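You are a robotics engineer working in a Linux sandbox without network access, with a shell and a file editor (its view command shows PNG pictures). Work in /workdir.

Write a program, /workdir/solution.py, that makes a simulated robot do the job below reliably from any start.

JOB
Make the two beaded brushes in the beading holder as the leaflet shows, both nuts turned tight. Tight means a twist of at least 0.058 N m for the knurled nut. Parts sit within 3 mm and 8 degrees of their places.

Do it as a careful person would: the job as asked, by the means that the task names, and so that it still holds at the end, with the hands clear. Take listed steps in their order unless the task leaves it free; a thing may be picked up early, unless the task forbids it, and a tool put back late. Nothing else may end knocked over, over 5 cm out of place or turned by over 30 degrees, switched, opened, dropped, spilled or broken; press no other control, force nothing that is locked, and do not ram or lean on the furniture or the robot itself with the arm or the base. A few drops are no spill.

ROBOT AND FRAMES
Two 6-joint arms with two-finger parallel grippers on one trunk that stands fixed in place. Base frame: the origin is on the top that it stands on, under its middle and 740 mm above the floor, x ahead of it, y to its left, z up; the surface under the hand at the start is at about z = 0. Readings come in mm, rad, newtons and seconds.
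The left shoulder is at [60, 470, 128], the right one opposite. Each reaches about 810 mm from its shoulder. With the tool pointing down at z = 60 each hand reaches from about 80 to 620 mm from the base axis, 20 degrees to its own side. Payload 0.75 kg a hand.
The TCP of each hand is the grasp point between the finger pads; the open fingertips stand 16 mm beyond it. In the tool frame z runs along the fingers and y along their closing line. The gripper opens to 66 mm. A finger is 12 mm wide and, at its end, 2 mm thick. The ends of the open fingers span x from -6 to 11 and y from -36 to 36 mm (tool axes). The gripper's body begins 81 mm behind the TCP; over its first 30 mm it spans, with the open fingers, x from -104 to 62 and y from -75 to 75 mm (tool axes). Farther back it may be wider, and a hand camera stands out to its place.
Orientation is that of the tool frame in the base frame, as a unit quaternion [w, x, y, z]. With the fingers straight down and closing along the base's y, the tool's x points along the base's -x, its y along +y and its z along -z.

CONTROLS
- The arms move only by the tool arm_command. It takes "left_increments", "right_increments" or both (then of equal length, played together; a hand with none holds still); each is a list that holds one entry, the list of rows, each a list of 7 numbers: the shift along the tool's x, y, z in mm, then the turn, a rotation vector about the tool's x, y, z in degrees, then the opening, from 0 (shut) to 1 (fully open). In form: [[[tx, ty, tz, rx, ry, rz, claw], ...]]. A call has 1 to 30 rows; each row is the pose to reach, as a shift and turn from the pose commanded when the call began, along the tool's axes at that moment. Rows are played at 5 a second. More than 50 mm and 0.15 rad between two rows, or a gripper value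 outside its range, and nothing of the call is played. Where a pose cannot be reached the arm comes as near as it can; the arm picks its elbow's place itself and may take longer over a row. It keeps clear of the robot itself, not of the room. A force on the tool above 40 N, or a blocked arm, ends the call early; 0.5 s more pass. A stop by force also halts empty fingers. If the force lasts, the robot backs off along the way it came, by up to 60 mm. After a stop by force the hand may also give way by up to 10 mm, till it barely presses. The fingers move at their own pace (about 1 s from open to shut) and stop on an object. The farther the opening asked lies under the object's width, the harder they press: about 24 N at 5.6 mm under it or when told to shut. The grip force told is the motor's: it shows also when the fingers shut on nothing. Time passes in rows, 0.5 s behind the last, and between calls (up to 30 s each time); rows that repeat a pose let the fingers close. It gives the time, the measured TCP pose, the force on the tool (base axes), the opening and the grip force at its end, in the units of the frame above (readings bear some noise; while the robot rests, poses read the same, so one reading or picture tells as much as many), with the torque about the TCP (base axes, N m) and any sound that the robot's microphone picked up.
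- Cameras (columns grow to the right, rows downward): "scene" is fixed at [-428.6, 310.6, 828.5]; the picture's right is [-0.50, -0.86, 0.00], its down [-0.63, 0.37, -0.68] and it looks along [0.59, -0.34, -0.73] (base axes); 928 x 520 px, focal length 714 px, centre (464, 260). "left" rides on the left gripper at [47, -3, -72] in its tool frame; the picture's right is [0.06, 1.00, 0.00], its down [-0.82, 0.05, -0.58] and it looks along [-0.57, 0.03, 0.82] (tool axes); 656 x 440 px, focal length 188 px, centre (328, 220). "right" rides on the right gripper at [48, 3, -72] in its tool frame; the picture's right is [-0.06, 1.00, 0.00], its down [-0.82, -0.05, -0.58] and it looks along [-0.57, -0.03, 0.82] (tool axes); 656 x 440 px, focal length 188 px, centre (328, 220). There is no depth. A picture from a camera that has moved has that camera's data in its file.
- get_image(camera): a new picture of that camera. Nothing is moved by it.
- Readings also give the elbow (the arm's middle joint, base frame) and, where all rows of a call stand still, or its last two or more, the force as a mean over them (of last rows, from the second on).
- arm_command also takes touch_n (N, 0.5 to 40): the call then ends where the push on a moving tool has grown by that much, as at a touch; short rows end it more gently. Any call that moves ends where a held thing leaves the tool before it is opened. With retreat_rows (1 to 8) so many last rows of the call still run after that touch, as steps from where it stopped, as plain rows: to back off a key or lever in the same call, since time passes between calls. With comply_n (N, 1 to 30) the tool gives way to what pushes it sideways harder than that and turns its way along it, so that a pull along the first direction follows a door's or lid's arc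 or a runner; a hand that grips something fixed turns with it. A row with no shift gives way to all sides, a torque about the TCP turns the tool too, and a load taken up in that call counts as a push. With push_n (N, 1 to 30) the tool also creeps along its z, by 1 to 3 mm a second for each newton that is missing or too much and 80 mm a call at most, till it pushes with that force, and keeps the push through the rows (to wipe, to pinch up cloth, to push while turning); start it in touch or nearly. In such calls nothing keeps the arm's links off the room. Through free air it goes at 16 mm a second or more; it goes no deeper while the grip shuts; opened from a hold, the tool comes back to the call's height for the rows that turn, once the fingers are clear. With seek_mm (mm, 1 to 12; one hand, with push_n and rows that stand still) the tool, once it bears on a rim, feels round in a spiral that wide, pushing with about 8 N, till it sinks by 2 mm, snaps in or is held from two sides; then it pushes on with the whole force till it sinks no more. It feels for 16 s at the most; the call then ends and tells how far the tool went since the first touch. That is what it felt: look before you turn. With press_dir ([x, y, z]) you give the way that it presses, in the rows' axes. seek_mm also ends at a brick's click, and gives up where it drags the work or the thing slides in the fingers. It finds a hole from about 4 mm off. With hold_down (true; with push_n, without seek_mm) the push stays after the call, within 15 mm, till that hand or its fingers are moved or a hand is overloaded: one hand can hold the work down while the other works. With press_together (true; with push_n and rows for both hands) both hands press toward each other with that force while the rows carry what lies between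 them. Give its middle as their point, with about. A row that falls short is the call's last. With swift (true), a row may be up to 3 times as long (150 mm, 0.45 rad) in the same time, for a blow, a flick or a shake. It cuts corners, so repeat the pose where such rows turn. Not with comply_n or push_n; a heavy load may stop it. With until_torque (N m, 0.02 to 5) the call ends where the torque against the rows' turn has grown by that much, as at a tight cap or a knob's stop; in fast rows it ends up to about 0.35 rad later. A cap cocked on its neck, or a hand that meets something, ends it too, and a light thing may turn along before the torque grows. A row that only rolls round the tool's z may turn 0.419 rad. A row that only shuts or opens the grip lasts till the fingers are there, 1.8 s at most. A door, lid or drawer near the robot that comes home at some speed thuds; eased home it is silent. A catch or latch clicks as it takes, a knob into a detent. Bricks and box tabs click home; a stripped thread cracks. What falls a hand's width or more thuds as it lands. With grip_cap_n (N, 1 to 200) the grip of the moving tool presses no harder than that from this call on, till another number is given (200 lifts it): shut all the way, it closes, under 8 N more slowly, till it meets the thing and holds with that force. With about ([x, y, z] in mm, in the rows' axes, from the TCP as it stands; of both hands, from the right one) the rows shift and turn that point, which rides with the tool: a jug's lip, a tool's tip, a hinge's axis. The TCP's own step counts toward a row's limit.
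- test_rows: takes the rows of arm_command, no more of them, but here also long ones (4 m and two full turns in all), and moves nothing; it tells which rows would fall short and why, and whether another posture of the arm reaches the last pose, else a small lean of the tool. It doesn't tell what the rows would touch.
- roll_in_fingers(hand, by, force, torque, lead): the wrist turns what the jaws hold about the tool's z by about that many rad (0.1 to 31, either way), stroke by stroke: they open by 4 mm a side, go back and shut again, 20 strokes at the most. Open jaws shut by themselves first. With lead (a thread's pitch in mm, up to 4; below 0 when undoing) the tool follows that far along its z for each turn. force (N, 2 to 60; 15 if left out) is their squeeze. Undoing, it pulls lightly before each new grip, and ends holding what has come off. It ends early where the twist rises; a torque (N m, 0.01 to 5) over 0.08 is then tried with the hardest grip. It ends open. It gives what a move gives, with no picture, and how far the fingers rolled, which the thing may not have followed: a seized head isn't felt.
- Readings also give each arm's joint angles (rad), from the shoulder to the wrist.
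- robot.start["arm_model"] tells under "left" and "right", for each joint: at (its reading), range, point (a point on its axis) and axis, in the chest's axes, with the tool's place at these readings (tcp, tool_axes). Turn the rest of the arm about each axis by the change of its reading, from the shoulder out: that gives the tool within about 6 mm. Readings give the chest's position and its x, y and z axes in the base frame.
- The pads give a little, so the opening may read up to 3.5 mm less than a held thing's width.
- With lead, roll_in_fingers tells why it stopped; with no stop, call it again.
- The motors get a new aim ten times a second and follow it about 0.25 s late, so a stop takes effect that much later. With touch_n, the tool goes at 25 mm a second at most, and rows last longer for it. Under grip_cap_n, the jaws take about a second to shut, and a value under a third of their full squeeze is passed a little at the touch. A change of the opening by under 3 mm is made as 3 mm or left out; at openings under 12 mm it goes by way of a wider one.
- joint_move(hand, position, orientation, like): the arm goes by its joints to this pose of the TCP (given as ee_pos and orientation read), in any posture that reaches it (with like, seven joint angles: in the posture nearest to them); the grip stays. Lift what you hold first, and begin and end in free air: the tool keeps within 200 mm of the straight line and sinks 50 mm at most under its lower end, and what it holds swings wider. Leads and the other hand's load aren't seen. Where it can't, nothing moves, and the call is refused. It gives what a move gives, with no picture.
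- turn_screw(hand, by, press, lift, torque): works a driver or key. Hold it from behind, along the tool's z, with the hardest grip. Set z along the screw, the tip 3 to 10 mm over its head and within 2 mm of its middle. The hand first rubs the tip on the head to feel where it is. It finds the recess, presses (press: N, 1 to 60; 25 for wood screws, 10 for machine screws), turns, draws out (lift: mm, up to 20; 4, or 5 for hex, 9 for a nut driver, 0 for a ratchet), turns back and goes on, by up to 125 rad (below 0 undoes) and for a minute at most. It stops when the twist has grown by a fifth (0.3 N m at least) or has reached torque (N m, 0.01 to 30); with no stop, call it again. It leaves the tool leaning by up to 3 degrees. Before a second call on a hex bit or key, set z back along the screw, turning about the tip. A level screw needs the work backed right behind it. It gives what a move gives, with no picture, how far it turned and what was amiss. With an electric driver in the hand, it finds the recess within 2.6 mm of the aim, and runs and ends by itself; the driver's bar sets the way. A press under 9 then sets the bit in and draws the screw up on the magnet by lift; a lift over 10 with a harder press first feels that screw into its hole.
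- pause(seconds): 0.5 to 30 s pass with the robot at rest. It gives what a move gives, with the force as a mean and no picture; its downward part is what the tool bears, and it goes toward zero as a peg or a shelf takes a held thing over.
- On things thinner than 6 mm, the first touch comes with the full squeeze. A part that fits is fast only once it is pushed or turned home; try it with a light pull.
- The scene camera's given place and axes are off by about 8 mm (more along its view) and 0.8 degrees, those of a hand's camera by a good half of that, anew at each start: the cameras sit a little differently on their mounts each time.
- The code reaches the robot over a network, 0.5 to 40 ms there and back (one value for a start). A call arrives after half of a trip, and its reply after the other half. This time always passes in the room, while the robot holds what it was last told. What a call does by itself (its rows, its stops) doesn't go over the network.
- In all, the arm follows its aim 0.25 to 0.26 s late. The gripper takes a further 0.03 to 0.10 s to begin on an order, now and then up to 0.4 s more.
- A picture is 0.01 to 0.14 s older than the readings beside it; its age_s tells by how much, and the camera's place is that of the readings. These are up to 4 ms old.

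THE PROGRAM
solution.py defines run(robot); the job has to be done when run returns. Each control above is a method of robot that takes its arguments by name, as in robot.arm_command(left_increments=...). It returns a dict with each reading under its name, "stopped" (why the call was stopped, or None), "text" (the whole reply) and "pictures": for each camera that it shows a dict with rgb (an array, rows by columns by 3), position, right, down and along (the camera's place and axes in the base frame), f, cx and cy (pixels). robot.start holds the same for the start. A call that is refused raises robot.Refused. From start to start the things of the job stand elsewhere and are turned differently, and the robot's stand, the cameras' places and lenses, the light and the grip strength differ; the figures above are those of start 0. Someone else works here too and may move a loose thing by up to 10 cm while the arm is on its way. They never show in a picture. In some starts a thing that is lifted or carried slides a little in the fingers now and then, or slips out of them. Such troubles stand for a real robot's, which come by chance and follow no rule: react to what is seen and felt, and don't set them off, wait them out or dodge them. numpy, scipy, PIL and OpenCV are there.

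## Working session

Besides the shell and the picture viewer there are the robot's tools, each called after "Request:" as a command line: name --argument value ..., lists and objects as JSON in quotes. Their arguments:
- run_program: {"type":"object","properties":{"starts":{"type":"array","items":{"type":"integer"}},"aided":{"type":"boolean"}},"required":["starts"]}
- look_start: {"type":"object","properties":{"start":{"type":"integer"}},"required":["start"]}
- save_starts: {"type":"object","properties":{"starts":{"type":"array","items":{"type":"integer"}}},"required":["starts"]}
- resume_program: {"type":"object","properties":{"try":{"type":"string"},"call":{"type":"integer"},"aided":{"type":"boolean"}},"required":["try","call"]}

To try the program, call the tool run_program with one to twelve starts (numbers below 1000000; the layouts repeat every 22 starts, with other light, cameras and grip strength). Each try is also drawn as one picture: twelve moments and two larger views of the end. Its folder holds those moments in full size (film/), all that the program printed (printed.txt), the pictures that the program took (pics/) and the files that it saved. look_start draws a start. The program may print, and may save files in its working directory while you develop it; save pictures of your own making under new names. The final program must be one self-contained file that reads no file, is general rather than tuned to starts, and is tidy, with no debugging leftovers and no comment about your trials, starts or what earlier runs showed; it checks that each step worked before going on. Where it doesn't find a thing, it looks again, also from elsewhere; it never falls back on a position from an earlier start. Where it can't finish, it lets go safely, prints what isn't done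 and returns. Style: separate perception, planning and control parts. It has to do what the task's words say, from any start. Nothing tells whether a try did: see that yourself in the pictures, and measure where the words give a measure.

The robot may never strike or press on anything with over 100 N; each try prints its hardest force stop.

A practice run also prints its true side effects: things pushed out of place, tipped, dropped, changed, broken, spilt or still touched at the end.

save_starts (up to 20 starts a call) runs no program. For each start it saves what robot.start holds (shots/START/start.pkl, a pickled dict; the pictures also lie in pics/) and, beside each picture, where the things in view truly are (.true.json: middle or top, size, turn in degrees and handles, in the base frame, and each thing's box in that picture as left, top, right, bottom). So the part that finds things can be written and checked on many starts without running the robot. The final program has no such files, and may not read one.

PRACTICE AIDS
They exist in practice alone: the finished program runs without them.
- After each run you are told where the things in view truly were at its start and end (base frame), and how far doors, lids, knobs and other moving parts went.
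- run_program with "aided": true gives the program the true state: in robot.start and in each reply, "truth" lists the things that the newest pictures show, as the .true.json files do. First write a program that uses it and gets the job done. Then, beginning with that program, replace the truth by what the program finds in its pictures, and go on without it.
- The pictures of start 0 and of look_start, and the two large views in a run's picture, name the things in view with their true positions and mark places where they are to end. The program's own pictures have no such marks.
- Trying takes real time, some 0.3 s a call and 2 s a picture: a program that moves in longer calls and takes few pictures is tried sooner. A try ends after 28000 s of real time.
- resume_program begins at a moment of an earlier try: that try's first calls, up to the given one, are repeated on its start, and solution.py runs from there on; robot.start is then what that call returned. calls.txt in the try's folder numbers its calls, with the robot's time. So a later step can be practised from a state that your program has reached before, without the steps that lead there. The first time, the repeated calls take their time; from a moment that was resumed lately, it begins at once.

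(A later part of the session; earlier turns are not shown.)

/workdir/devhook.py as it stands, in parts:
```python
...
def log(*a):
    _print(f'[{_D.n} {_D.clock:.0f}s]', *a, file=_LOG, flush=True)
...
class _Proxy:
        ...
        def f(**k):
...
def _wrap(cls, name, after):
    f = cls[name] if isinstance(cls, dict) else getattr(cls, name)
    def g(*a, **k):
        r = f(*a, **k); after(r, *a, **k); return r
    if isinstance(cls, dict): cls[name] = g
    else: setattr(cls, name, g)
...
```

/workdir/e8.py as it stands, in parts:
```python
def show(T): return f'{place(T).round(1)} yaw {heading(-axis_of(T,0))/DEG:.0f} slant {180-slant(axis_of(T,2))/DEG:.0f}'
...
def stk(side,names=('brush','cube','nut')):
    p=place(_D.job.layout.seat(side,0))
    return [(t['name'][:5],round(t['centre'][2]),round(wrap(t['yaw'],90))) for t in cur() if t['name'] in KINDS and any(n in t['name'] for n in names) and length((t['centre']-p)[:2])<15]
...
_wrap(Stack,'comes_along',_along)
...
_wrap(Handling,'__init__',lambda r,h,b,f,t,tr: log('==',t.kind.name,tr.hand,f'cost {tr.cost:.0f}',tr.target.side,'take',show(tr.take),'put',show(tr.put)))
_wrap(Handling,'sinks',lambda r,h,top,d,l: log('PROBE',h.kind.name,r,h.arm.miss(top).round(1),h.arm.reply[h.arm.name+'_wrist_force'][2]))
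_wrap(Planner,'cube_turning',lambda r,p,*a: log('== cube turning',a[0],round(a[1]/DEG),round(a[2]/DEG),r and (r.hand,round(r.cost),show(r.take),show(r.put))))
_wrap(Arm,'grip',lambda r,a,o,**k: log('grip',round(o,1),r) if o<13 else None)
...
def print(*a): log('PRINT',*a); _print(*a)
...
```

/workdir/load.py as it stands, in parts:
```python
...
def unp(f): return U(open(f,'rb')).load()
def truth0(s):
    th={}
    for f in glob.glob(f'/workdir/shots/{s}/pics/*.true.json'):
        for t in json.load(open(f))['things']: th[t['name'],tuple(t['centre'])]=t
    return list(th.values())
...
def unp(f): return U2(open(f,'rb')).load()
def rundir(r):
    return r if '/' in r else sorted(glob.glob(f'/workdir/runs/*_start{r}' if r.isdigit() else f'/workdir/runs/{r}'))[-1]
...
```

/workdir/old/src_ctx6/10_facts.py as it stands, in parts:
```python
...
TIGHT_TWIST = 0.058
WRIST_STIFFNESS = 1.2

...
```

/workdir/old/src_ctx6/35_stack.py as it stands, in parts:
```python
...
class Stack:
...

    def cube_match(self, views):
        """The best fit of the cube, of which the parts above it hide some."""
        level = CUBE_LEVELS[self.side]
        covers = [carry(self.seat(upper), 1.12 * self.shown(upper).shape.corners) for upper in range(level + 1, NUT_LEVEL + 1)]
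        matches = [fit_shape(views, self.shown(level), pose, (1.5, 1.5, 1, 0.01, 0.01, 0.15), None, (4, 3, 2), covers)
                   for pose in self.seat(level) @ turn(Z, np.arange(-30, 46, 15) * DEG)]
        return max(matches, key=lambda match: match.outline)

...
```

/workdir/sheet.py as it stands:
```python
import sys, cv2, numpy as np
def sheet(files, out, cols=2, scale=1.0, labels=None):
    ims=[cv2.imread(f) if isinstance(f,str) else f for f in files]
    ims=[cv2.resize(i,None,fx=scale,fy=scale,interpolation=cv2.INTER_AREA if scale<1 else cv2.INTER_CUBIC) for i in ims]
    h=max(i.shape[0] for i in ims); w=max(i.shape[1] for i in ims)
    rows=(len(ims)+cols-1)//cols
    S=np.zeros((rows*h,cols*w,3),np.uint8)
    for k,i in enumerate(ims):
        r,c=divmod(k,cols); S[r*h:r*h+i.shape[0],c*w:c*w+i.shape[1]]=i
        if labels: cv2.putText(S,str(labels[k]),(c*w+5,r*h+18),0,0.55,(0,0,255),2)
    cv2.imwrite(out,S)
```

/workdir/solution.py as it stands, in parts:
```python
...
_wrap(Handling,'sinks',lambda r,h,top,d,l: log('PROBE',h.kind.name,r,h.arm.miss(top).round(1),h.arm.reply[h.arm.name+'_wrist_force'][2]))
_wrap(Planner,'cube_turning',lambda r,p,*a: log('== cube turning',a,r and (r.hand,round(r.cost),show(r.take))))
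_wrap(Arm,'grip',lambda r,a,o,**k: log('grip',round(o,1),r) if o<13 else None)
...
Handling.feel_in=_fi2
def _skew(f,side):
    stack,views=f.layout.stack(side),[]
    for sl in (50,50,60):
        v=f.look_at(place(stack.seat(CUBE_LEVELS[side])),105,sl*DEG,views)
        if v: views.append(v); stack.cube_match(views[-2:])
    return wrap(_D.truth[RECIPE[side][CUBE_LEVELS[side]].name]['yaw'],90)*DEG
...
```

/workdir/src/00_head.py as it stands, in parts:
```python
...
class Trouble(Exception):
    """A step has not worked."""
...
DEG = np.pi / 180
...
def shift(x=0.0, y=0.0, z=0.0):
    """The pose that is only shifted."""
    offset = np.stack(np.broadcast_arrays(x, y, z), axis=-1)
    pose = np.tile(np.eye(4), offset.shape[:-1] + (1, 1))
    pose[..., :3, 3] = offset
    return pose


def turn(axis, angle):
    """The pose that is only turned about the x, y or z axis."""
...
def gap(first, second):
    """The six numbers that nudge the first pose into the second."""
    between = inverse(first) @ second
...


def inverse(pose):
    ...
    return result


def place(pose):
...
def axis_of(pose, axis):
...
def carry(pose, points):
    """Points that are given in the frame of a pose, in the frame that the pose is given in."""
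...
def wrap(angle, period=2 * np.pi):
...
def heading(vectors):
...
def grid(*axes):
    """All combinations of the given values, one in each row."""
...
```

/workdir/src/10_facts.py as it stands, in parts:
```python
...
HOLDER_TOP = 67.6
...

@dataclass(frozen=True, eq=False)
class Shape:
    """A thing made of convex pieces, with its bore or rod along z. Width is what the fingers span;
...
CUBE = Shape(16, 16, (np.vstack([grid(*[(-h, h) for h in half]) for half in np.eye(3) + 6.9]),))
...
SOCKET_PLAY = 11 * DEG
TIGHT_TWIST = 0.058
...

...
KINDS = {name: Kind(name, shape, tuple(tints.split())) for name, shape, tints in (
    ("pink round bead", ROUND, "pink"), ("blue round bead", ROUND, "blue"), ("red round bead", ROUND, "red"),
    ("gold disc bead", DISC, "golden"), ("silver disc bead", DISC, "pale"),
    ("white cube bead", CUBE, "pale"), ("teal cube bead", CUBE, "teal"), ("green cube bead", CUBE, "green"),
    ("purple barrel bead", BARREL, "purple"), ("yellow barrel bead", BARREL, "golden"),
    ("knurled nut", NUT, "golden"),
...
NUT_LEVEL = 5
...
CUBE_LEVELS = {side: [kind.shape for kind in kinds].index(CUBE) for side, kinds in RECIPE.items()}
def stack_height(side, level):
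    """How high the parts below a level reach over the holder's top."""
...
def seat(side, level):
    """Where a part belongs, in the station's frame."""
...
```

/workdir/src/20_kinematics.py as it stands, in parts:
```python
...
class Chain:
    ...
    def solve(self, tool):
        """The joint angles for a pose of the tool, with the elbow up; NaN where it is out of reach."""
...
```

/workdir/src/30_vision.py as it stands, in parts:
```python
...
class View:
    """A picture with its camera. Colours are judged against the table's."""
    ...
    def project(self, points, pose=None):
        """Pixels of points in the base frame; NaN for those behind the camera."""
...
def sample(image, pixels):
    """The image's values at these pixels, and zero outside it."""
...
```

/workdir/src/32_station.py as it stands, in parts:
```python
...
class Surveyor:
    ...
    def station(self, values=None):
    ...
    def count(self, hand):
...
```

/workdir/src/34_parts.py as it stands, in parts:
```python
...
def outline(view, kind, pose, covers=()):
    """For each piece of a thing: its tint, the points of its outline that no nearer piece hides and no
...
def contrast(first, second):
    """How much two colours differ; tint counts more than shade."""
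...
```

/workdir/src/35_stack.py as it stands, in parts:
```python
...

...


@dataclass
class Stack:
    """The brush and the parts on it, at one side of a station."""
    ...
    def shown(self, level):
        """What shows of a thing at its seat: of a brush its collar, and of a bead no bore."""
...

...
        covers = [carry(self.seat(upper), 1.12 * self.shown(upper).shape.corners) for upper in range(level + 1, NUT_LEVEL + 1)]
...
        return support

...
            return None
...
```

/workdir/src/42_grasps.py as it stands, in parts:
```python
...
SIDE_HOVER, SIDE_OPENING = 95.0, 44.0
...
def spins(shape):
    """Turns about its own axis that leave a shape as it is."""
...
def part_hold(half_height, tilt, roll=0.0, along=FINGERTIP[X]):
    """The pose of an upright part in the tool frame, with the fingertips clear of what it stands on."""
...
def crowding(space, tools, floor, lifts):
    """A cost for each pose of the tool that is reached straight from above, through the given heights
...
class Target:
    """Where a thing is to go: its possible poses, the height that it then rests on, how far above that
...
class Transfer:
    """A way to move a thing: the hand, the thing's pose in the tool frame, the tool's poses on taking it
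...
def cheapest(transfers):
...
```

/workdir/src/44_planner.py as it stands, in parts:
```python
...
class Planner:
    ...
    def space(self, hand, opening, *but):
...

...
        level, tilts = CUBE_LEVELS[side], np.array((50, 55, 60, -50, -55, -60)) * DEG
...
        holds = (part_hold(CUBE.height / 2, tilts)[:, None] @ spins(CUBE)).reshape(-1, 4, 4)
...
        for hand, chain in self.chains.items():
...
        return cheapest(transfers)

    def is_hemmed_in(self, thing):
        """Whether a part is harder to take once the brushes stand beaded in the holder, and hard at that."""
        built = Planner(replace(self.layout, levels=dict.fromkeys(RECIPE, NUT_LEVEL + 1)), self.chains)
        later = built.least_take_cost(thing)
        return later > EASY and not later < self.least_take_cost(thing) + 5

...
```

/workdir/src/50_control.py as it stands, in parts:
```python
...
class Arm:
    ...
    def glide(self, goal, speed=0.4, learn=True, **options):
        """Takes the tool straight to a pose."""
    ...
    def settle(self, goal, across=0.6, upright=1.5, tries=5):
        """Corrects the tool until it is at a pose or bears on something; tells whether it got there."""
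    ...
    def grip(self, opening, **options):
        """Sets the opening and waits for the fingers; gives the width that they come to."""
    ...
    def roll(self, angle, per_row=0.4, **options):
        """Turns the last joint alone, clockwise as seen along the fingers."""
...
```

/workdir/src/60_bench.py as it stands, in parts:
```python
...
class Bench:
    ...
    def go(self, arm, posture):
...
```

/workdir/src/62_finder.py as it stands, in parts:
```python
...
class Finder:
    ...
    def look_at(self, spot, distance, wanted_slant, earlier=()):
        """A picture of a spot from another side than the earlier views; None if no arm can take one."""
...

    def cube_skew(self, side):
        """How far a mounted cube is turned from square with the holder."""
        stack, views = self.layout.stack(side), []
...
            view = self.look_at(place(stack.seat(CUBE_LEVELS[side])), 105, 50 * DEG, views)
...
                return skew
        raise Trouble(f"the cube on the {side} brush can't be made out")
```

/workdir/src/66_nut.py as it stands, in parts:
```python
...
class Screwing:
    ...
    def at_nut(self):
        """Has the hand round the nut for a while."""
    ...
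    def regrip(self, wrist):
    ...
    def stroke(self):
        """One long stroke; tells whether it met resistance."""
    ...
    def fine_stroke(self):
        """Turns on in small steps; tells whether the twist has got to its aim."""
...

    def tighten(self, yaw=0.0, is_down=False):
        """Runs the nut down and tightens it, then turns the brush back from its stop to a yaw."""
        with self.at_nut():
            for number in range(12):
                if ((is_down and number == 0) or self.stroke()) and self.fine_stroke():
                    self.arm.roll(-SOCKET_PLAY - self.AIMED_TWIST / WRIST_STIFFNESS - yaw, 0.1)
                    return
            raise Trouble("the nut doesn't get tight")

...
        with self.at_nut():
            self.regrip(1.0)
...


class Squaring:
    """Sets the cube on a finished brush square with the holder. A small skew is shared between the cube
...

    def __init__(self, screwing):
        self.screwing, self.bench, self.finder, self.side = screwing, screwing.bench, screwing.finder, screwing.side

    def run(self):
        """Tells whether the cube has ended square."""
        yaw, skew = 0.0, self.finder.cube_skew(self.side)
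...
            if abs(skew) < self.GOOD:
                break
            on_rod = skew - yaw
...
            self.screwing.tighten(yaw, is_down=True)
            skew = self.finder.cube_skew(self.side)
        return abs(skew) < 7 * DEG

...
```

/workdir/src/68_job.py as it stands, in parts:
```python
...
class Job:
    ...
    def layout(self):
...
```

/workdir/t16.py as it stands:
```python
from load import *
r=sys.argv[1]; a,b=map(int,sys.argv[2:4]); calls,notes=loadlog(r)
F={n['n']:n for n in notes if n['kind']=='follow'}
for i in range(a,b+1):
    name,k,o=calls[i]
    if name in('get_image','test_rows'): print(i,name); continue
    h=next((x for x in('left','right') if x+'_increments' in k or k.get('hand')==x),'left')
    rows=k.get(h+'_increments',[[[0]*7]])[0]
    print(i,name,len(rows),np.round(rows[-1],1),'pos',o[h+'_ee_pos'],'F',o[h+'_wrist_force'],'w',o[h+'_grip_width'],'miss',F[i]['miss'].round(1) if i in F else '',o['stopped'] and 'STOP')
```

```bash
cd /workdir && cp -r src old/src_ctx6 && python - <<'E'
import re
def sub(f,a,b):
    s=open(f).read(); assert s.count(a)==1,(f,a,s.count(a)); open(f,'w').write(s.replace(a,b))
def cut(f,a,b,new):
    s=open(f).read(); i=s.index(a); j=s.index(b,i) if b else len(s); open(f,'w').write(s[:i]+new+s[j:])
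sub('src/35_stack.py','@dataclass\nclass Stack:','CUBE_YAWS = np.arange(-45, 45, 2) * DEG\n\n\n@dataclass\nclass Stack:')
cut('src/35_stack.py','    def cube_match',None,'''    def cube_support(self, view):
        """For each of CUBE_YAWS, how well a picture's edges bear out the cube's outline, at the place and
        the size that suit it best. The parts above hide some of it."""
        level, support = CUBE_LEVELS[self.side], np.zeros(len(CUBE_YAWS))
        covers = [carry(self.seat(upper), 1.12 * self.shown(upper).shape.corners) for upper in range(level + 1, NUT_LEVEL + 1)]
        middle, steps = view.project([place(self.seat(level))]), np.arange(-6, 6.1, 0.75)
        moves, sizes = grid(steps, steps)[:, None], np.linspace(0.92, 1.08, 5)[:, None, None, None]
        for k, pose in enumerate(self.seat(level) @ turn(Z, CUBE_YAWS)):
            for _, _, pixels, normals in outline(view, self.shown(level), pose, covers):
                pixels = middle + sizes * (pixels - middle) + moves
                edges = contrast(sample(view.colour, pixels - normals), sample(view.colour, pixels + normals))
                support[k] = np.mean(edges / (edges + 30), axis=-1).max()
        return support

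    def cube_skew(self, views):
        """How far the cube is turned from square with the holder, anticlockwise from above; None where
        the pictures leave that open."""
        support = ndimage.gaussian_filter1d(sum(map(self.cube_support, views)), 1.2, mode="wrap")
        if not support.max() > 1.15 * support.min():
            return None
        weights = np.maximum(support - 0.98 * support.max(), 0)
        return np.angle(weights @ np.exp(4j * CUBE_YAWS)) / 4
''')
cut('src/62_finder.py','    def cube_skew',None,'''    def cube_skew(self, side):
        """How far a mounted cube is turned from square with the holder."""
        stack, views = self.layout.stack(side), []
        for _ in range(5):
            view = self.look_at(place(stack.seat(CUBE_LEVELS[side])), 105, 50 * DEG, views)
            views += [view] if view else []
            skew = stack.cube_skew(views) if len(views) > 1 else None
            if skew is not None:
                return skew
        raise Trouble(f"the cube on the {side} brush can't be made out")
''')
cut('src/44_planner.py','    def cube_turning','    def is_hemmed_in','''    def cube_turning(self, side, yaw, goal):
        """The transfer that turns a mounted cube from a yaw as far toward a goal as one arm can, holding it
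        from the side under the upper beads; or None. It may be gripped a little askew."""
        level, tilts = CUBE_LEVELS[side], np.array((50, 55, 60, -50, -55, -60)) * DEG
        yaws = np.linspace(yaw, goal, int(abs(goal - yaw) / (3 * DEG)) + 2)
        poses = shift(z=1.5) @ self.layout.seat(side, level) @ turn(Z, yaws)
        holds = (part_hold(CUBE.height / 2, tilts)[:, None] @ spins(CUBE)).reshape(-1, 4, 4)
        tools, floor, transfers = poses[:, None] @ inverse(holds), HOLDER_TOP + stack_height(side, level), []
        for hand, chain in self.chains.items():
            costs = crowding(self.space(hand, SIDE_OPENING, side), tools, floor, np.linspace(0, SIDE_HOVER, 4))
            for first, last in itertools.combinations(range(len(yaws)), 2):
                totals = costs[first:last + 1].max(axis=0) + 25 * first + 20 * (len(yaws) - 1 - last)
                totals[~(np.abs(chain.solve(tools[last]) - chain.solve(tools[first])).max(axis=-1) < 1.5)] = np.inf
                k = np.argmin(totals)
                if first < 3 and np.isfinite(totals[k]):
                    target = Target(poses[last][None], floor, SIDE_HOVER, side)
                    transfers.append(Transfer(hand, holds[k], tools[first, k], tools[last, k], target, totals[k]))
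        return cheapest(transfers)

''')
cut('src/66_nut.py','    def tighten',None,'''    def tighten(self, yaw=0.0, is_down=False):
        """Runs the nut down and tightens it, then turns the brush back from its stop to a yaw."""
        with self.at_nut():
            for number in range(12):
                if ((is_down and number == 0) or self.stroke()) and self.fine_stroke():
                    self.arm.roll(-SOCKET_PLAY - self.AIMED_TWIST / WRIST_STIFFNESS - yaw, 0.1)
                    return
            raise Trouble("the nut doesn't get tight")

    def loosen(self, stop):
        """Frees the beads, and leaves the brush at the stop that has this yaw."""
        with self.at_nut():
            self.regrip(1.0)
            self.arm.roll(-2.0, 0.15)
            if stop < 0:
                self.arm.roll(2 * SOCKET_PLAY + 0.15, 0.1)


class Squaring:
    """Sets the cube on a finished brush square with the holder. A small skew is shared between the cube
    and the brush. For a larger one the cube is turned on the rod under a loosened nut, with the brush
    at the stop toward which the cube drags it."""
    GOOD, SHARED, MOST_YAW = 4 * DEG, 8 * DEG, 5 * DEG

    def __init__(self, screwing):
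        self.screwing, self.bench, self.finder, self.side = screwing, screwing.bench, screwing.finder, screwing.side

    def run(self):
        """Tells whether the cube has ended square."""
        yaw, skew = 0.0, self.finder.cube_skew(self.side)
        for _ in range(5):
            if abs(skew) < self.GOOD:
                break
            on_rod = skew - yaw
            is_turned = abs(on_rod) > self.SHARED and self.turn_back(on_rod)
            yaw = 0.0 if is_turned else np.clip(-0.55 * on_rod, -self.MOST_YAW, self.MOST_YAW)
            self.screwing.tighten(yaw, is_down=True)
            skew = self.finder.cube_skew(self.side)
        return abs(skew) < 7 * DEG

    def turn_back(self, on_rod):
        """Turns the cube back by its skew against the brush, in stages where one arm can't do it all.
        Tells whether it was turned."""
        stop, is_loose, is_turned = -np.sign(on_rod) * SOCKET_PLAY, False, False
        for _ in range(3):
            transfer = self.bench.planner.cube_turning(self.side, stop + on_rod, stop)
            if transfer is None:
                break
            if not is_loose:
                self.screwing.loosen(stop)
                is_loose = True
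            if not self.turn_cube(transfer):
                break
            on_rod, is_turned = gap(self.bench.layout.station, transfer.target.poses[0])[3 + Z] - stop, True
            if abs(on_rod) < self.GOOD:
                break
        return is_turned

    def turn_cube(self, transfer):
        """Tells whether the arm could get to the cube."""
        arm, take = self.bench.arms[transfer.hand], transfer.take
        arm.opening = SIDE_OPENING
        try:
            self.bench.go(arm, arm.chain.solve(shift(z=SIDE_HOVER) @ take))
        except Interrupted:
            return False
        try:
            arm.glide(shift(z=10) @ take)
            arm.glide(take, 0.2)
            arm.settle(take, 0.8, 1.2)
            arm.grip(CUBE.width - 4)
            arm.glide(transfer.put, 0.15, learn=False)
        finally:
            arm.grip(SIDE_OPENING)
            arm.glide(shift(z=SIDE_HOVER) @ arm.tool)
        return True
''')
sub('src/10_facts.py','WRIST_STIFFNESS = 1.2','WRIST_STIFFNESS = 1.45')
s=open('e8.py').read()
i=s.index('def _cm('); j=s.index("_wrap(Handling,'__init__'")
s=s[:i]+"""def _cm(r,s,vs): log('cube',len(vs),'skew',r and round(r/DEG,1),stk(s.side))
_wrap(Stack,'cube_skew',_cm)
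"""+s[j:]
s=s.replace("""log('== cube turning',a,r and (r.hand,round(r.cost),show(r.take)))""","""log('== cube turning',a[0],round(a[1]/DEG),round(a[2]/DEG),r and (r.hand,round(r.cost),show(r.take),show(r.put)))""")
open('e8.py','w').write(s)
s=open('x_skew.py').read(); open('x_skew.py','w').write(s[:s.index('def _skew')])
E
cat > t38.py <<'E'
from load import *
import pickle
D=pickle.load(open('cubes.pkl','rb')); E=[]
for d in D:
    st=Stack(d['station'],d['side']); V=[View(*a) for a in d['views']]
    E.append([wrap(st.cube_skew(v)/DEG-d['yaw'],90) for v in (V[:2],V)])
print(np.mean(E,0),np.percentile(np.abs(E),(50,90,100),axis=0).T)
for r,side in (('024_start12','left'),('024_start19','right'),('024_start21','left'),('024_start21','right'),('024_start17','left'),('024_start14','right')):
    d=rundir(r); f=sorted(glob.glob(d+'/ck_*5.pkl')) or sorted(glob.glob(d+'/ck_*2.pkl'))
    job,_=unp(f[-1]); L=job.layout; L.levels={'left':6,'right':6}; P=job.bench.planner
    for s in (-25,-12,12,25):
        stop=-np.sign(s)*SOCKET_PLAY; o=s*DEG; out=[]
        for _ in range(3):
            t=P.cube_turning(side,stop+o,stop)
            if t is None: out.append('None'); break
            a=gap(L.station,t.take@t.held)[5]; o=gap(L.station,t.target.poses[0])[5]-stop; out.append(f'{t.hand} {t.cost:.0f} {a/DEG:.0f}->{(o+stop)/DEG:.0f}')
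            if abs(o)<4*DEG: break
        print(r,side,s,out)
E
python t38.py
```

```text
[-0.02  0.07] [[0.51 1.32 2.59]
 [0.46 1.08 1.59]]
024_start12 left -25 ['right 47 -14->5', 'left 4 5->11']
024_start12 left -12 ['left 31 1->11']
024_start12 left 12 ['right 5 1->-11']
024_start12 left 25 ['left 87 14->0', 'right 5 0->-11']
024_start19 right -25 ['right 47 -14->5', 'left 2 5->11']
024_start19 right -12 ['left 4 -1->11']
024_start19 right 12 ['right 5 1->-11']
024_start19 right 25 ['left 28 14->-8']
024_start21 left -25 ['right 7 -14->11']
024_start21 left -12 ['left 3 -1->11']
024_start21 left 12 ['right 2 1->-11']
024_start21 left 25 ['left 27 14->-8']
024_start21 right -25 ['right 3 -14->11']
024_start21 right -12 ['right 3 -1->11']
024_start21 right 12 ['right 0 1->-11']
024_start21 right 25 ['right 4 14->-11']
024_start17 left -25 ['left 57 -8->11']
024_start17 left -12 ['left 4 -1->11']
024_start17 left 12 ['left 7 1->-11']
024_start17 left 25 ['left 27 14->-8']
024_start14 right -25 ['right 7 -14->11']
024_start14 right -12 ['left 3 -1->11']
024_start14 right 12 ['right 2 1->-11']
024_start14 right 25 ['right 8 14->-11']
```

```bash
cd /workdir && grep -n "STOPPED\|PRINT\|== \|stock\|search" runs/024_start14/log.txt | cut -c1-420 | head -40; grep -n "yellow" runs/024_start14/log.txt | cut -c1-200 | head -12; ls runs/024_start14 runs/024_start14/film
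```

```text
1:[45 70s] stock [('pink blush brush', [141.0, 146.0, 26.0], 0.51), ('brown contour brush', [141.0, 222.0, 26.0], 0.65), ('pink round bead', [331.0, -396.0, 9.0], 0.94), ('red round bead', [167.0, -326.0, 17.0], 1.05), ('green cube bead', [109.0, -272.0, 16.0], 1.05), ('blue round bead', [46.0, -235.0, 9.0], 0.95), ('white cube bead', [6.0, -193.0, 8.0], 0.91), ('knurled nut', [15.0, 156.0, 8.0], 1.17), ('yellow barr
2:[48 82s] search True [139. -51.   0.] 0.43
3:[48 82s] search False [139. -51.   0.] 0.43
8:[52 88s] == pink blush brush left cost 25 left take [110.8 148.3  31.4] yaw -170 slant 33 put [144.4 -91.3  98.4] yaw -163 slant 62
19:[79 135s] == brown contour brush left cost 14 right take [110.5 223.7  31.8] yaw -177 slant 29 put [145.   -8.6  98.4] yaw -176 slant 62
30:[111 186s] == pink round bead right cost 0 left take [ 333.3 -392.8   19. ] yaw 30 slant 0 put [138.6 -89.   91. ] yaw 90 slant 0
41:[136 216s] == teal cube bead right cost 0 right take [ 263.4 -167.2   17.9] yaw 175 slant 0 put [134.9  -9.   90. ] yaw 180 slant 0
52:[155 242s] == gold disc bead right cost 19 left take [ 42.8 -83.6  16.9] yaw -105 slant 22 put [ 134.  -100.9  106.9] yaw -120 slant 22
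66:[193 309s] search True [139. -51.   0.] 0.71
67:[196 316s] search True [139. -51.   0.] 0.74
68:[196 316s] search True [139. -51.   0.] 0.74
69:[199 322s] search True [139. -51.   0.] 0.77
70:[202 328s] search True [139. -51.   0.] 0.81
71:[205 332s] search True [139. -51.   0.] 0.84
72:[207 336s] search True [139. -51.   0.] 0.84
74:[211 348s] search True [139. -51.   0.] 0.89
75:[214 354s] search True [139. -51.   0.] 0.91
76:[216 359s] search True [139. -51.   0.] 0.92
77:[216 359s] search True [139. -51.   0.] 0.92
78:[219 364s] search True [139. -51.   0.] 0.94
79:[221 367s] search True [139. -51.   0.] 0.97
81:[227 382s] STOPPED arm_command stopped in row 8 (left hand): the arm was blocked; the commanded pose is now the measured one
83:[229 384s] STOPPED arm_command stopped in row 6 (left hand): the arm was blocked; the commanded pose is now the measured one
85:[231 386s] STOPPED arm_command stopped in row 5 (left hand): the arm was blocked (forearm on something outside); the commanded pose is now the measured one
87:[231 386s] search True [139. -51.   0.] 0.97
88:[233 388s] STOPPED arm_command stopped in row 5 (left hand): the arm was blocked; the commanded pose is now the measured one
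90:[235 390s] STOPPED arm_command stopped in row 5 (left hand): the arm was blocked; the commanded pose is now the measured one
92:[237 393s] STOPPED arm_command stopped in row 5 (left hand): the arm was blocked; the commanded pose is now the measured one
94:[237 393s] search True [139. -51.   0.] 0.98
95:[237 393s] search True [139. -51.   0.] 0.98
96:[239 395s] STOPPED arm_command stopped in row 4 (left hand): the arm was blocked; the commanded pose is now the measured one
98:[241 397s] STOPPED arm_command stopped in row 5 (left hand): the arm was blocked; the commanded pose is now the measured one
102:[243 399s] STOPPED arm_command stopped in row 4 (left hand): the arm was blocked (forearm on something outside); the commanded pose is now the measured one
105:[243 399s] search True [139. -51.   0.] 0.99
107:[245 401s] STOPPED arm_command stopped in row 4 (left hand): the arm was blocked (forearm on something outside); the commanded pose is now the measured one
111:[247 403s] STOPPED arm_command stopped in row 6 (left hand): the arm was blocked (hand on something outside); the commanded pose is now the measured one
115:[249 406s] STOPPED arm_command stopped in row 6 (left hand): the force on the tool passed its limit at 40 N (the readings are from after the stop); the commanded pose is now the measured one
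117:[249 406s] search True [139. -51.   0.] 0.99
119:[251 408s] STOPPED arm_command stopped in row 5 (left hand): the force on the tool passed its limit at 40 N (the readings are from after the stop); the commanded pose is now the measured one
122:[253 410s] STOPPED arm_command stopped in row 6 (left hand): the force on the tool passed its limit at 40 N (the readings are from after the stop); the commanded pose is now the measured one
1:[45 70s] stock [('pink blush brush', [141.0, 146.0, 26.0], 0.51), ('brown contour brush', [141.0, 222.0, 26.0], 0.65), ('pink round bead', [331.0, -396.0, 9.0], 0.94), ('red round bead', [167.0, -32
4:[50 84s] inspect yellow barrel bead [92.  2. 10.] -> yellow barrel bead [92.   1.4 10. ] q 0.95  true-est [-4.   1.6  0. ] yaw -20/0 tilt 0/0
65:[191 303s] inspect knurled nut [87. -2.  8.] -> yellow barrel bead [92.   0.6 10. ] q 0.95  true-est [-4.   2.4  0. ] yaw -20/-0 tilt 0/0
73:[209 341s] inspect yellow barrel bead [92.  1. 10.] -> yellow barrel bead [91.9  1.2 10. ] q 0.95  true-est [-3.9  1.8  0. ] yaw -20/-0 tilt 0/0
147:[276 461s] inspect knurled nut [93. -0.  9.] -> yellow barrel bead [91.3  0.5 10. ] q 1.01  true-est [-3.3  2.5  0. ] yaw -20/-0 tilt 0/0
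155:[284 481s] inspect yellow barrel bead [92.  1. 10.] -> yellow barrel bead [91.7  1.6 10. ] q 0.86  true-est [-3.7  1.4 -0. ] yaw -20/-0 tilt 0/0
169:[298 509s] inspect yellow barrel bead [91.  1. 10.] -> yellow barrel bead [92.2  1.2 10. ] q 0.90  true-est [-4.2  1.8  0. ] yaw -20/-0 tilt 0/0
174:[304 526s] inspect yellow barrel bead [93.  1. 10.] -> yellow barrel bead [91.9  1.4 10. ] q 0.90  true-est [-3.9  1.6 -0. ] yaw -20/-0 tilt 0/0
178:[308 536s] inspect yellow barrel bead [92.  3. 10.] -> yellow barrel bead [91.8  1.6 10. ] q 0.91  true-est [-3.8  1.4  0. ] yaw -20/-0 tilt 0/0
185:[315 552s] inspect knurled nut [93.  1.  9.] -> yellow barrel bead [92.1  1.4 10. ] q 0.83  true-est [-4.1  1.6  0. ] yaw -20/-0 tilt 0/0
189:[319 562s] inspect yellow barrel bead [92. -1. 10.] -> yellow barrel bead [92.1  1.5 10. ] q 0.90  true-est [-4.1  1.5  0. ] yaw -20/-0 tilt 0/0
200:[329 582s] inspect yellow barrel bead [92.  1. 10.] -> yellow barrel bead [91.9  1.4 10. ] q 0.87  true-est [-3.9  1.6  0. ] yaw -20/-0 tilt 0/0
runs/024_start14:
calls.txt
ck_left0.pkl
ck_left1.pkl
ck_left2.pkl
ck_prep.pkl
ck_right0.pkl
ck_right1.pkl
ck_right2.pkl
film
film.png
log.pkl
log.txt
pics
printed.txt
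solution.py

runs/024_start14/film:
00_0s.png
01_33s.png
02_56s.png
03_97s.png
04_128s.png
05_189s.png
06_238s.png
07_348s.png
08_432s.png
09_600s.png
10_702s.png
11_812s.png
```

```bash
cd /workdir && python - <<'E'
from load import *
d='runs/024_start14/film/'
ims=[cv2.imread(d+f) for f in ('00_0s.png','08_432s.png')]
print(ims[0].shape)
cv2.imwrite('v/a.png',np.vstack(ims))
job,_=unp('runs/024_start14/ck_right2.pkl'); L=job.layout
print('leaflet',place(L.station@L.leaflet),heading(axis_of(L.station@L.leaflet,0))/DEG)
for t in truth0(14):
    if 'leaf' in t['name'] or 'holder' in t['name'] or 'card' in t['name']: print(t)
E
python t16.py 024_start14 218 232 | cut -c1-260; sed -n '78,82p;122,146p' runs/024_start14/log.txt | cut -c1-200
```

```text
(400, 640, 3)
leaflet [-175.14  -25.9     0.  ] 175.79805051540953
218 arm_command 7 [ 15.3 118.6 113.8  -4.8  20.3  18.9   0.5] pos [247.9, 552.5, 122.2] F [0.7, -0.6, 2.4] w 29.8 miss [-0.6  1.4  0.2] None
219 get_image
220 arm_command 11 [237.   -3.6  91.3  23.6   7.3 -55.7   0.5] pos [3.9, 617.9, 110.5] F [1.4, 6.4, 0.9] w 29.8 miss [-0.2  1.8 -0.9] None
221 get_image
222 arm_command 7 [ 81.5 123.6 113.1  -0.9  -0.4  -0.9   0.5] pos [-171.5, 613.1, 52.0] F [4.5, -3.8, 1.0] w 29.8 miss [ 1.4 -0.9  0.8] None
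223 get_image
224 arm_command 21 [  38.4   14.2  -17.    16.8   22.  -124.6    0.5] pos [-199.2, 604.8, 82.5] F [4.7, -4.5, -0.9] w 29.8 miss  None
225 arm_command 21 [ -22.3   -2.6    5.6  -24.6   11.8 -119.1    0.5] pos [-221.8, 606.0, 76.6] F [5.9, -4.7, -0.2] w 29.8 miss [-0.5 -0.3  1.1] None
226 get_image
227 arm_command 23 [-146.4  370.5   -0.7   49.   -10.9  141.     0.5] pos [-177.0, 663.1, 94.8] F [1.4, -1.0, 0.0] w 29.8 miss  STOP
228 joint_move 1 [0 0 0 0 0 0 0] pos [-177.2, 663.1, 94.8] F [-0.4, -1.2, -0.3] w 29.8 miss  None
229 arm_command 21 [ -8.1 366.2 -10.9  35.7 -16.9 132.5   0.5] pos [-165.9, 667.6, 99.4] F [1.2, -3.0, -0.7] w 29.8 miss  STOP
230 joint_move 1 [0 0 0 0 0 0 0] pos [-166.3, 667.4, 99.5] F [0.7, -1.2, -0.8] w 29.8 miss  None
231 arm_command 20 [ 57.  344.6 -12.8  30.3 -19.  124.6   0.5] pos [-156.9, 670.8, 103.6] F [1.1, -2.6, -0.5] w 29.8 miss  STOP
232 joint_move 1 [0 0 0 0 0 0 0] pos [-157.1, 670.8, 103.7] F [-0.4, -0.6, -1.0] w 29.8 miss  None
[219 364s] search True [139. -51.   0.] 0.94
[221 367s] search True [139. -51.   0.] 0.97
[226 379s] inspect knurled nut [-219.  585.    8.] -> None
[227 382s] STOPPED arm_command stopped in row 8 (left hand): the arm was blocked; the commanded pose is now the measured one
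[227 382s] TEXT arm_command the left forearm leant on something, up to 28 N
[253 410s] STOPPED arm_command stopped in row 6 (left hand): the force on the tool passed its limit at 40 N (the readings are from after the stop); the commanded pose is now the measured one
[253 410s] TEXT arm_command hardest press of base, trunk or arm so far: 35 N
[254 411s] TEXT joint_move hardest press of base, trunk or arm so far: 35 N
[255 413s] STOPPED arm_command stopped in row 5 (left hand): the force on the tool passed its limit at 40 N (the readings are from after the stop); the commanded pose is now the measured one
[255 413s] TEXT arm_command hardest press of base, trunk or arm so far: 35 N
[255 413s] search True [139. -51.   0.] 0.99
[256 413s] TEXT joint_move hardest press of base, trunk or arm so far: 35 N
[257 416s] TEXT arm_command hardest press of base, trunk or arm so far: 35 N
[258 416s] search True [139. -51.   0.] 0.99
[259 419s] TEXT arm_command hardest press of base, trunk or arm so far: 35 N
[260 419s] search True [139. -51.   0.] 1.0
[261 424s] TEXT arm_command hardest press of base, trunk or arm so far: 35 N
[262 428s] TEXT arm_command hardest press of base, trunk or arm so far: 35 N
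[263 428s] search True [139. -51.   0.] 1.0
[264 432s] TEXT arm_command hardest press of base, trunk or arm so far: 35 N
[265 434s] TEXT arm_command hardest press of base, trunk or arm so far: 35 N
[266 434s] search True [139. -51.   0.] 1.0
[266 434s] search False [139. -51.   0.] 1.0
[267 439s] TEXT arm_command hardest press of base, trunk or arm so far: 35 N
[269 444s] TEXT arm_command hardest press of base, trunk or arm so far: 35 N
[270 444s] inspect knurled nut [ 15. 155.   9.] -> knurled nut [ 14.3 155.6   8.5] q 1.04  true-est [-3.3  0.4  0.5] yaw 114/-0 tilt 0/0
[271 451s] TEXT arm_command hardest press of base, trunk or arm so far: 35 N
[273 456s] TEXT arm_command hardest press of base, trunk or arm so far: 35 N
[274 456s] inspect knurled nut [134. 356.   8.] -> knurled nut [134.3 356.9   8.2] q 0.92  true-est [-5.3  0.1  0.8] yaw 163/-0 tilt 0/0
[275 461s] TEXT arm_command hardest press of base, trunk or arm so far: 35 N
```

View /workdir/v/a.png

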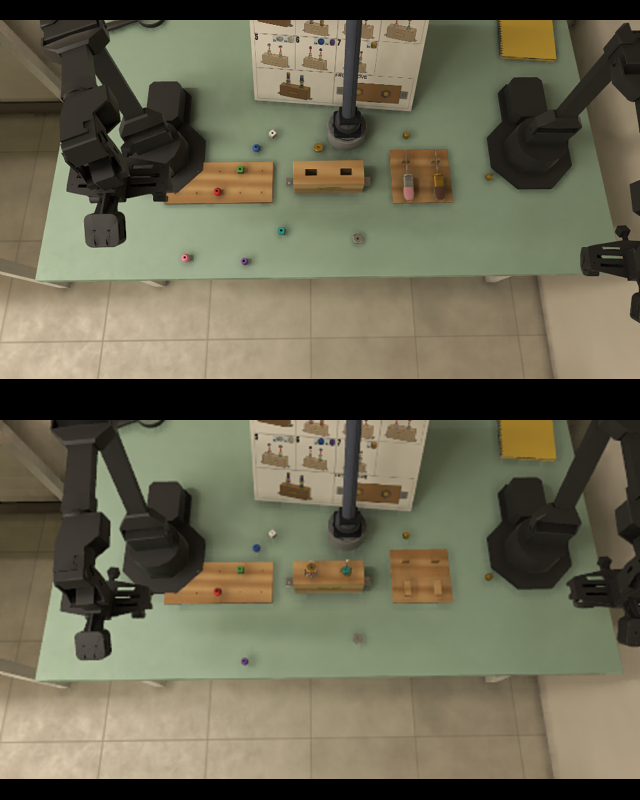

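```bash
cd /workdir && python - <<'E'
from load import *
P=[];O={}
for s in range(22):
    for t in truth0(s):
        if t['name'] in KINDS: P.append(t['centre'][:2]+[s])
        else: O.setdefault(t['name'],[]).append((s,[round(c) for c in t.get('centre',t.get('top',[0,0,0]))]))
P=np.array(P); print(len(P),P.min(0),P.max(0),np.percentile(P[:,:2],(1,5,95,99),axis=0).T)
for k,v in O.items(): print(k,len(v),v[:3])
ims=[]
for s in range(22):
    f=sorted(glob.glob(f'runs/*_start{s}/film/00_*'))[-1]; im=cv2.imread(f)[20:380]; im=cv2.resize(im,None,fx=.62,fy=.62,interpolation=cv2.INTER_AREA); cv2.putText(im,str(s),(5,20),0,.7,(0,0,255),2); ims.append(im)
sheet(ims,'v/a.png',4)
E
cat src/36_stock.py
```

```text
302 [ -81. -459.    0.] [398. 532.  21.] [[ -28.     11.45  335.95  390.87]
 [-396.99 -323.    377.    459.88]]
leaflet 19 [(0, [402, -133, 133]), (1, [459, 71, 133]), (2, [468, 42, 133])]
notebook 11 [(1, [625, -520, 7]), (3, [625, -620, 7]), (4, [625, -620, 7])]
magnifying glass 1 [(10, [665, 500, 9])]
# ======================================================================================================
# PERCEPTION: the stock of loose things
# ======================================================================================================

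@dataclass(eq=False)
class Thing:
    """A loose thing: what it seems to be, where, how well it fitted and from how far that was seen."""
    kind: Kind
    pose: np.ndarray
    quality: float
    distance: float
    inspected: bool = False

    @property
    def middle(self):
        return carry(self.pose, [-15 * UP * (self.kind.shape is BRUSH)])[0]

    @property
    def mark(self):
        """The place at which its first tint shows."""
        return carry(self.pose, [BRISTLES_MIDDLE * UP * (self.kind.shape is BRUSH)])[0]

    @property
    def solids(self):
        return solids_of(self.kind, self.pose)


def solids_of(kind, pose):
    """A loose thing as an obstacle."""
    shape = kind.shape
    if shape is BRUSH:
        return [Solid(kind.name, pose @ shift(z=-HEAD_LENGTH / 2), (8, 13.5, HEAD_LENGTH / 2)),
                Solid(kind.name, pose @ shift(z=COLLAR_TOP / 2), (13.5, 13.5, COLLAR_TOP / 2), True),
                Solid("rod", pose @ shift(z=ROD_TIP / 2), (2, 2, ROD_TIP / 2), True)]
    return [Solid(kind.name, pose, (shape.width / 2, shape.width / 2, shape.height / 2), shape is not CUBE)]


def in_sight(eyes, spots, solids, margin=0.0):
    """Whether the lines from eyes to spots pass all solids by a margin."""
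    eyes, spots = np.broadcast_arrays(eyes, spots)
    points = spots[..., None, :] + (eyes - spots)[..., None, :] * np.linspace(0, 1, 18)[:, None] ** 1.5
    return distances(solids, points).min(axis=(-1, -2)) > margin


@dataclass
class Sighting:
    """A patch of a tint that has the size of a part and lies on the table or the wood."""
    view: View
    tint: str
    spot: np.ndarray
    floor: float

    @property
    def distance(self):
        return length(self.spot - self.view.eye)


def sightings(view, station, solids, tints=tuple(sorted({kind.tint for kind in KINDS.values()}))):
    """The sightings in a picture, less those that lie on or behind any of the solids."""
    for tint in tints:
        mask = cv2.morphologyEx(view.colours.are(tint).astype(np.uint8), cv2.MORPH_OPEN, np.ones((3, 3), np.uint8))
        count, labels, boxes, middles = cv2.connectedComponentsWithStats(mask)
        for label in range(1, count):
            ray = view.rays(middles[label])
            if ray[Z] > -0.4 or not view.shows(middles[label], 6):
                continue
            floor = next((z for z in map(top_of, WOODWORK) if floor_under(station, view.at_height(middles[label], z + 9)) == z), 0.0)
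            spot, square_on = view.at_height(middles[label], floor + 9), ray @ axis_of(view.pose, Z)
            scale = length(spot - view.eye) / view.focal * square_on
            left, top, width, height, area = boxes[label]
            if not 40 < area * scale ** 2 * square_on < 1700 or max(width, height) * scale * square_on > 70:
                continue
            pad = int(9 / scale) + 3
            window = np.s_[max(top - pad, 0):top + height + pad, max(left - pad, 0):left + width + pad]
            away = ndimage.distance_transform_edt(labels[window] != label)
            surround = view.colours.backdrop[window][(away > pad / 2) & (away <= pad)]
            foot = view.at_height(middles[label], floor + 3)
            if surround.sum() > 0.4 * len(surround) and in_sight(view.eye, foot, solids, 2.0):
                yield Sighting(view, tint, spot, floor)


def spot_of(view, tint, spot, station, solids):
    """The place of the sighting of a tint that is nearest to a spot, and whether there is one near by."""
    near = [each.spot for each in sightings(view, station, solids, [tint]) if length(each.spot - spot) < 28]
    return min(near, key=lambda each: length(each - spot), default=spot), bool(near)


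@dataclass
class Stock:
    """The loose things as they were last seen, and the tints and places at which a close look found none."""
    things: list = field(default_factory=list)
    refuted: list = field(default_factory=list)
    RANGE = 420.0

    def of_kind(self, kind):
        """Inspected things come first, then those that fitted best."""
        found = [thing for thing in self.things if thing.kind is kind]
        return sorted(found, key=lambda thing: (not thing.inspected, -thing.quality))

    def mistakable_for(self, kind):
        return [thing for thing in self.things if thing.kind.tint == kind.tint and not thing.inspected]

    def at(self, pose):
        return next((thing for thing in self.things if thing.pose is pose), None)

    def forget(self, thing):
        self.things = [each for each in self.things if each is not thing]

    def enter(self, thing):
        """Adds a thing in the place of any that it overlaps."""
        self.things = [each for each in self.things if distances(thing.solids, each.middle).min() > 3] + [thing]

    def explaining(self, sighting):
        """The thing that a sighting belongs to, if any."""
        line = sighting.spot + unit(sighting.view.eye - sighting.spot) * np.arange(-6, 30, 6)[:, None]
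        return next((thing for thing in self.things if distances(thing.solids, line).min() < 4
                     and (sighting.tint in thing.kind.tints or thing.inspected or thing.kind.shape is BRUSH)), None)

    def update(self, views, station, solids):
        """Enters what the pictures show newly, or from much nearer than before."""
        seen = [each for view in views for each in sightings(view, station, solids) if each.distance < self.RANGE]
        brushes = {kind.tint: kind for kind in KINDS.values() if kind.shape is BRUSH}
        seen.sort(key=lambda each: (each.tint not in brushes, each.distance))
        refuted = 2 * self.refuted
        for sighting in seen:
            known = self.explaining(sighting)
            if known and (known.inspected or known.distance < 1.5 * sighting.distance):
                continue
            if sum(tint == sighting.tint and length(spot - sighting.spot) < 12 for tint, spot in refuted) > 1:
                continue
            alike = [each.view for each in seen if each.tint == sighting.tint and length(each.spot - sighting.spot) < 12]
            alike = list({id(view): view for view in [sighting.view] + alike}.values())[:2]
            match = identify(alike, sighting.tint, sighting.spot, station)
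            if match:
                self.enter(Thing(match.kind, match.pose, match.score, sighting.distance))
            else:
                refuted.append((sighting.tint, sighting.spot))


def identify(views, tint, spot, station):
    """The match of whatever of this tint lies at a place; None if nothing fits."""
    floor = floor_under(station, spot)
    for kind in KINDS.values():
        if kind.tint == tint and kind.shape is BRUSH:
            match = identify_brush(views, kind, spot, floor, station @ CRADLES)
            if match.outline > 0.3:
                return match
    if tint == "brown":
        return None
    match = identify_part(views, tint, spot, floor)
    return match if match.outline > 0.3 and match.score > 0.25 and tint_share(views, match.kind, match.pose) > 0.15 else None
```

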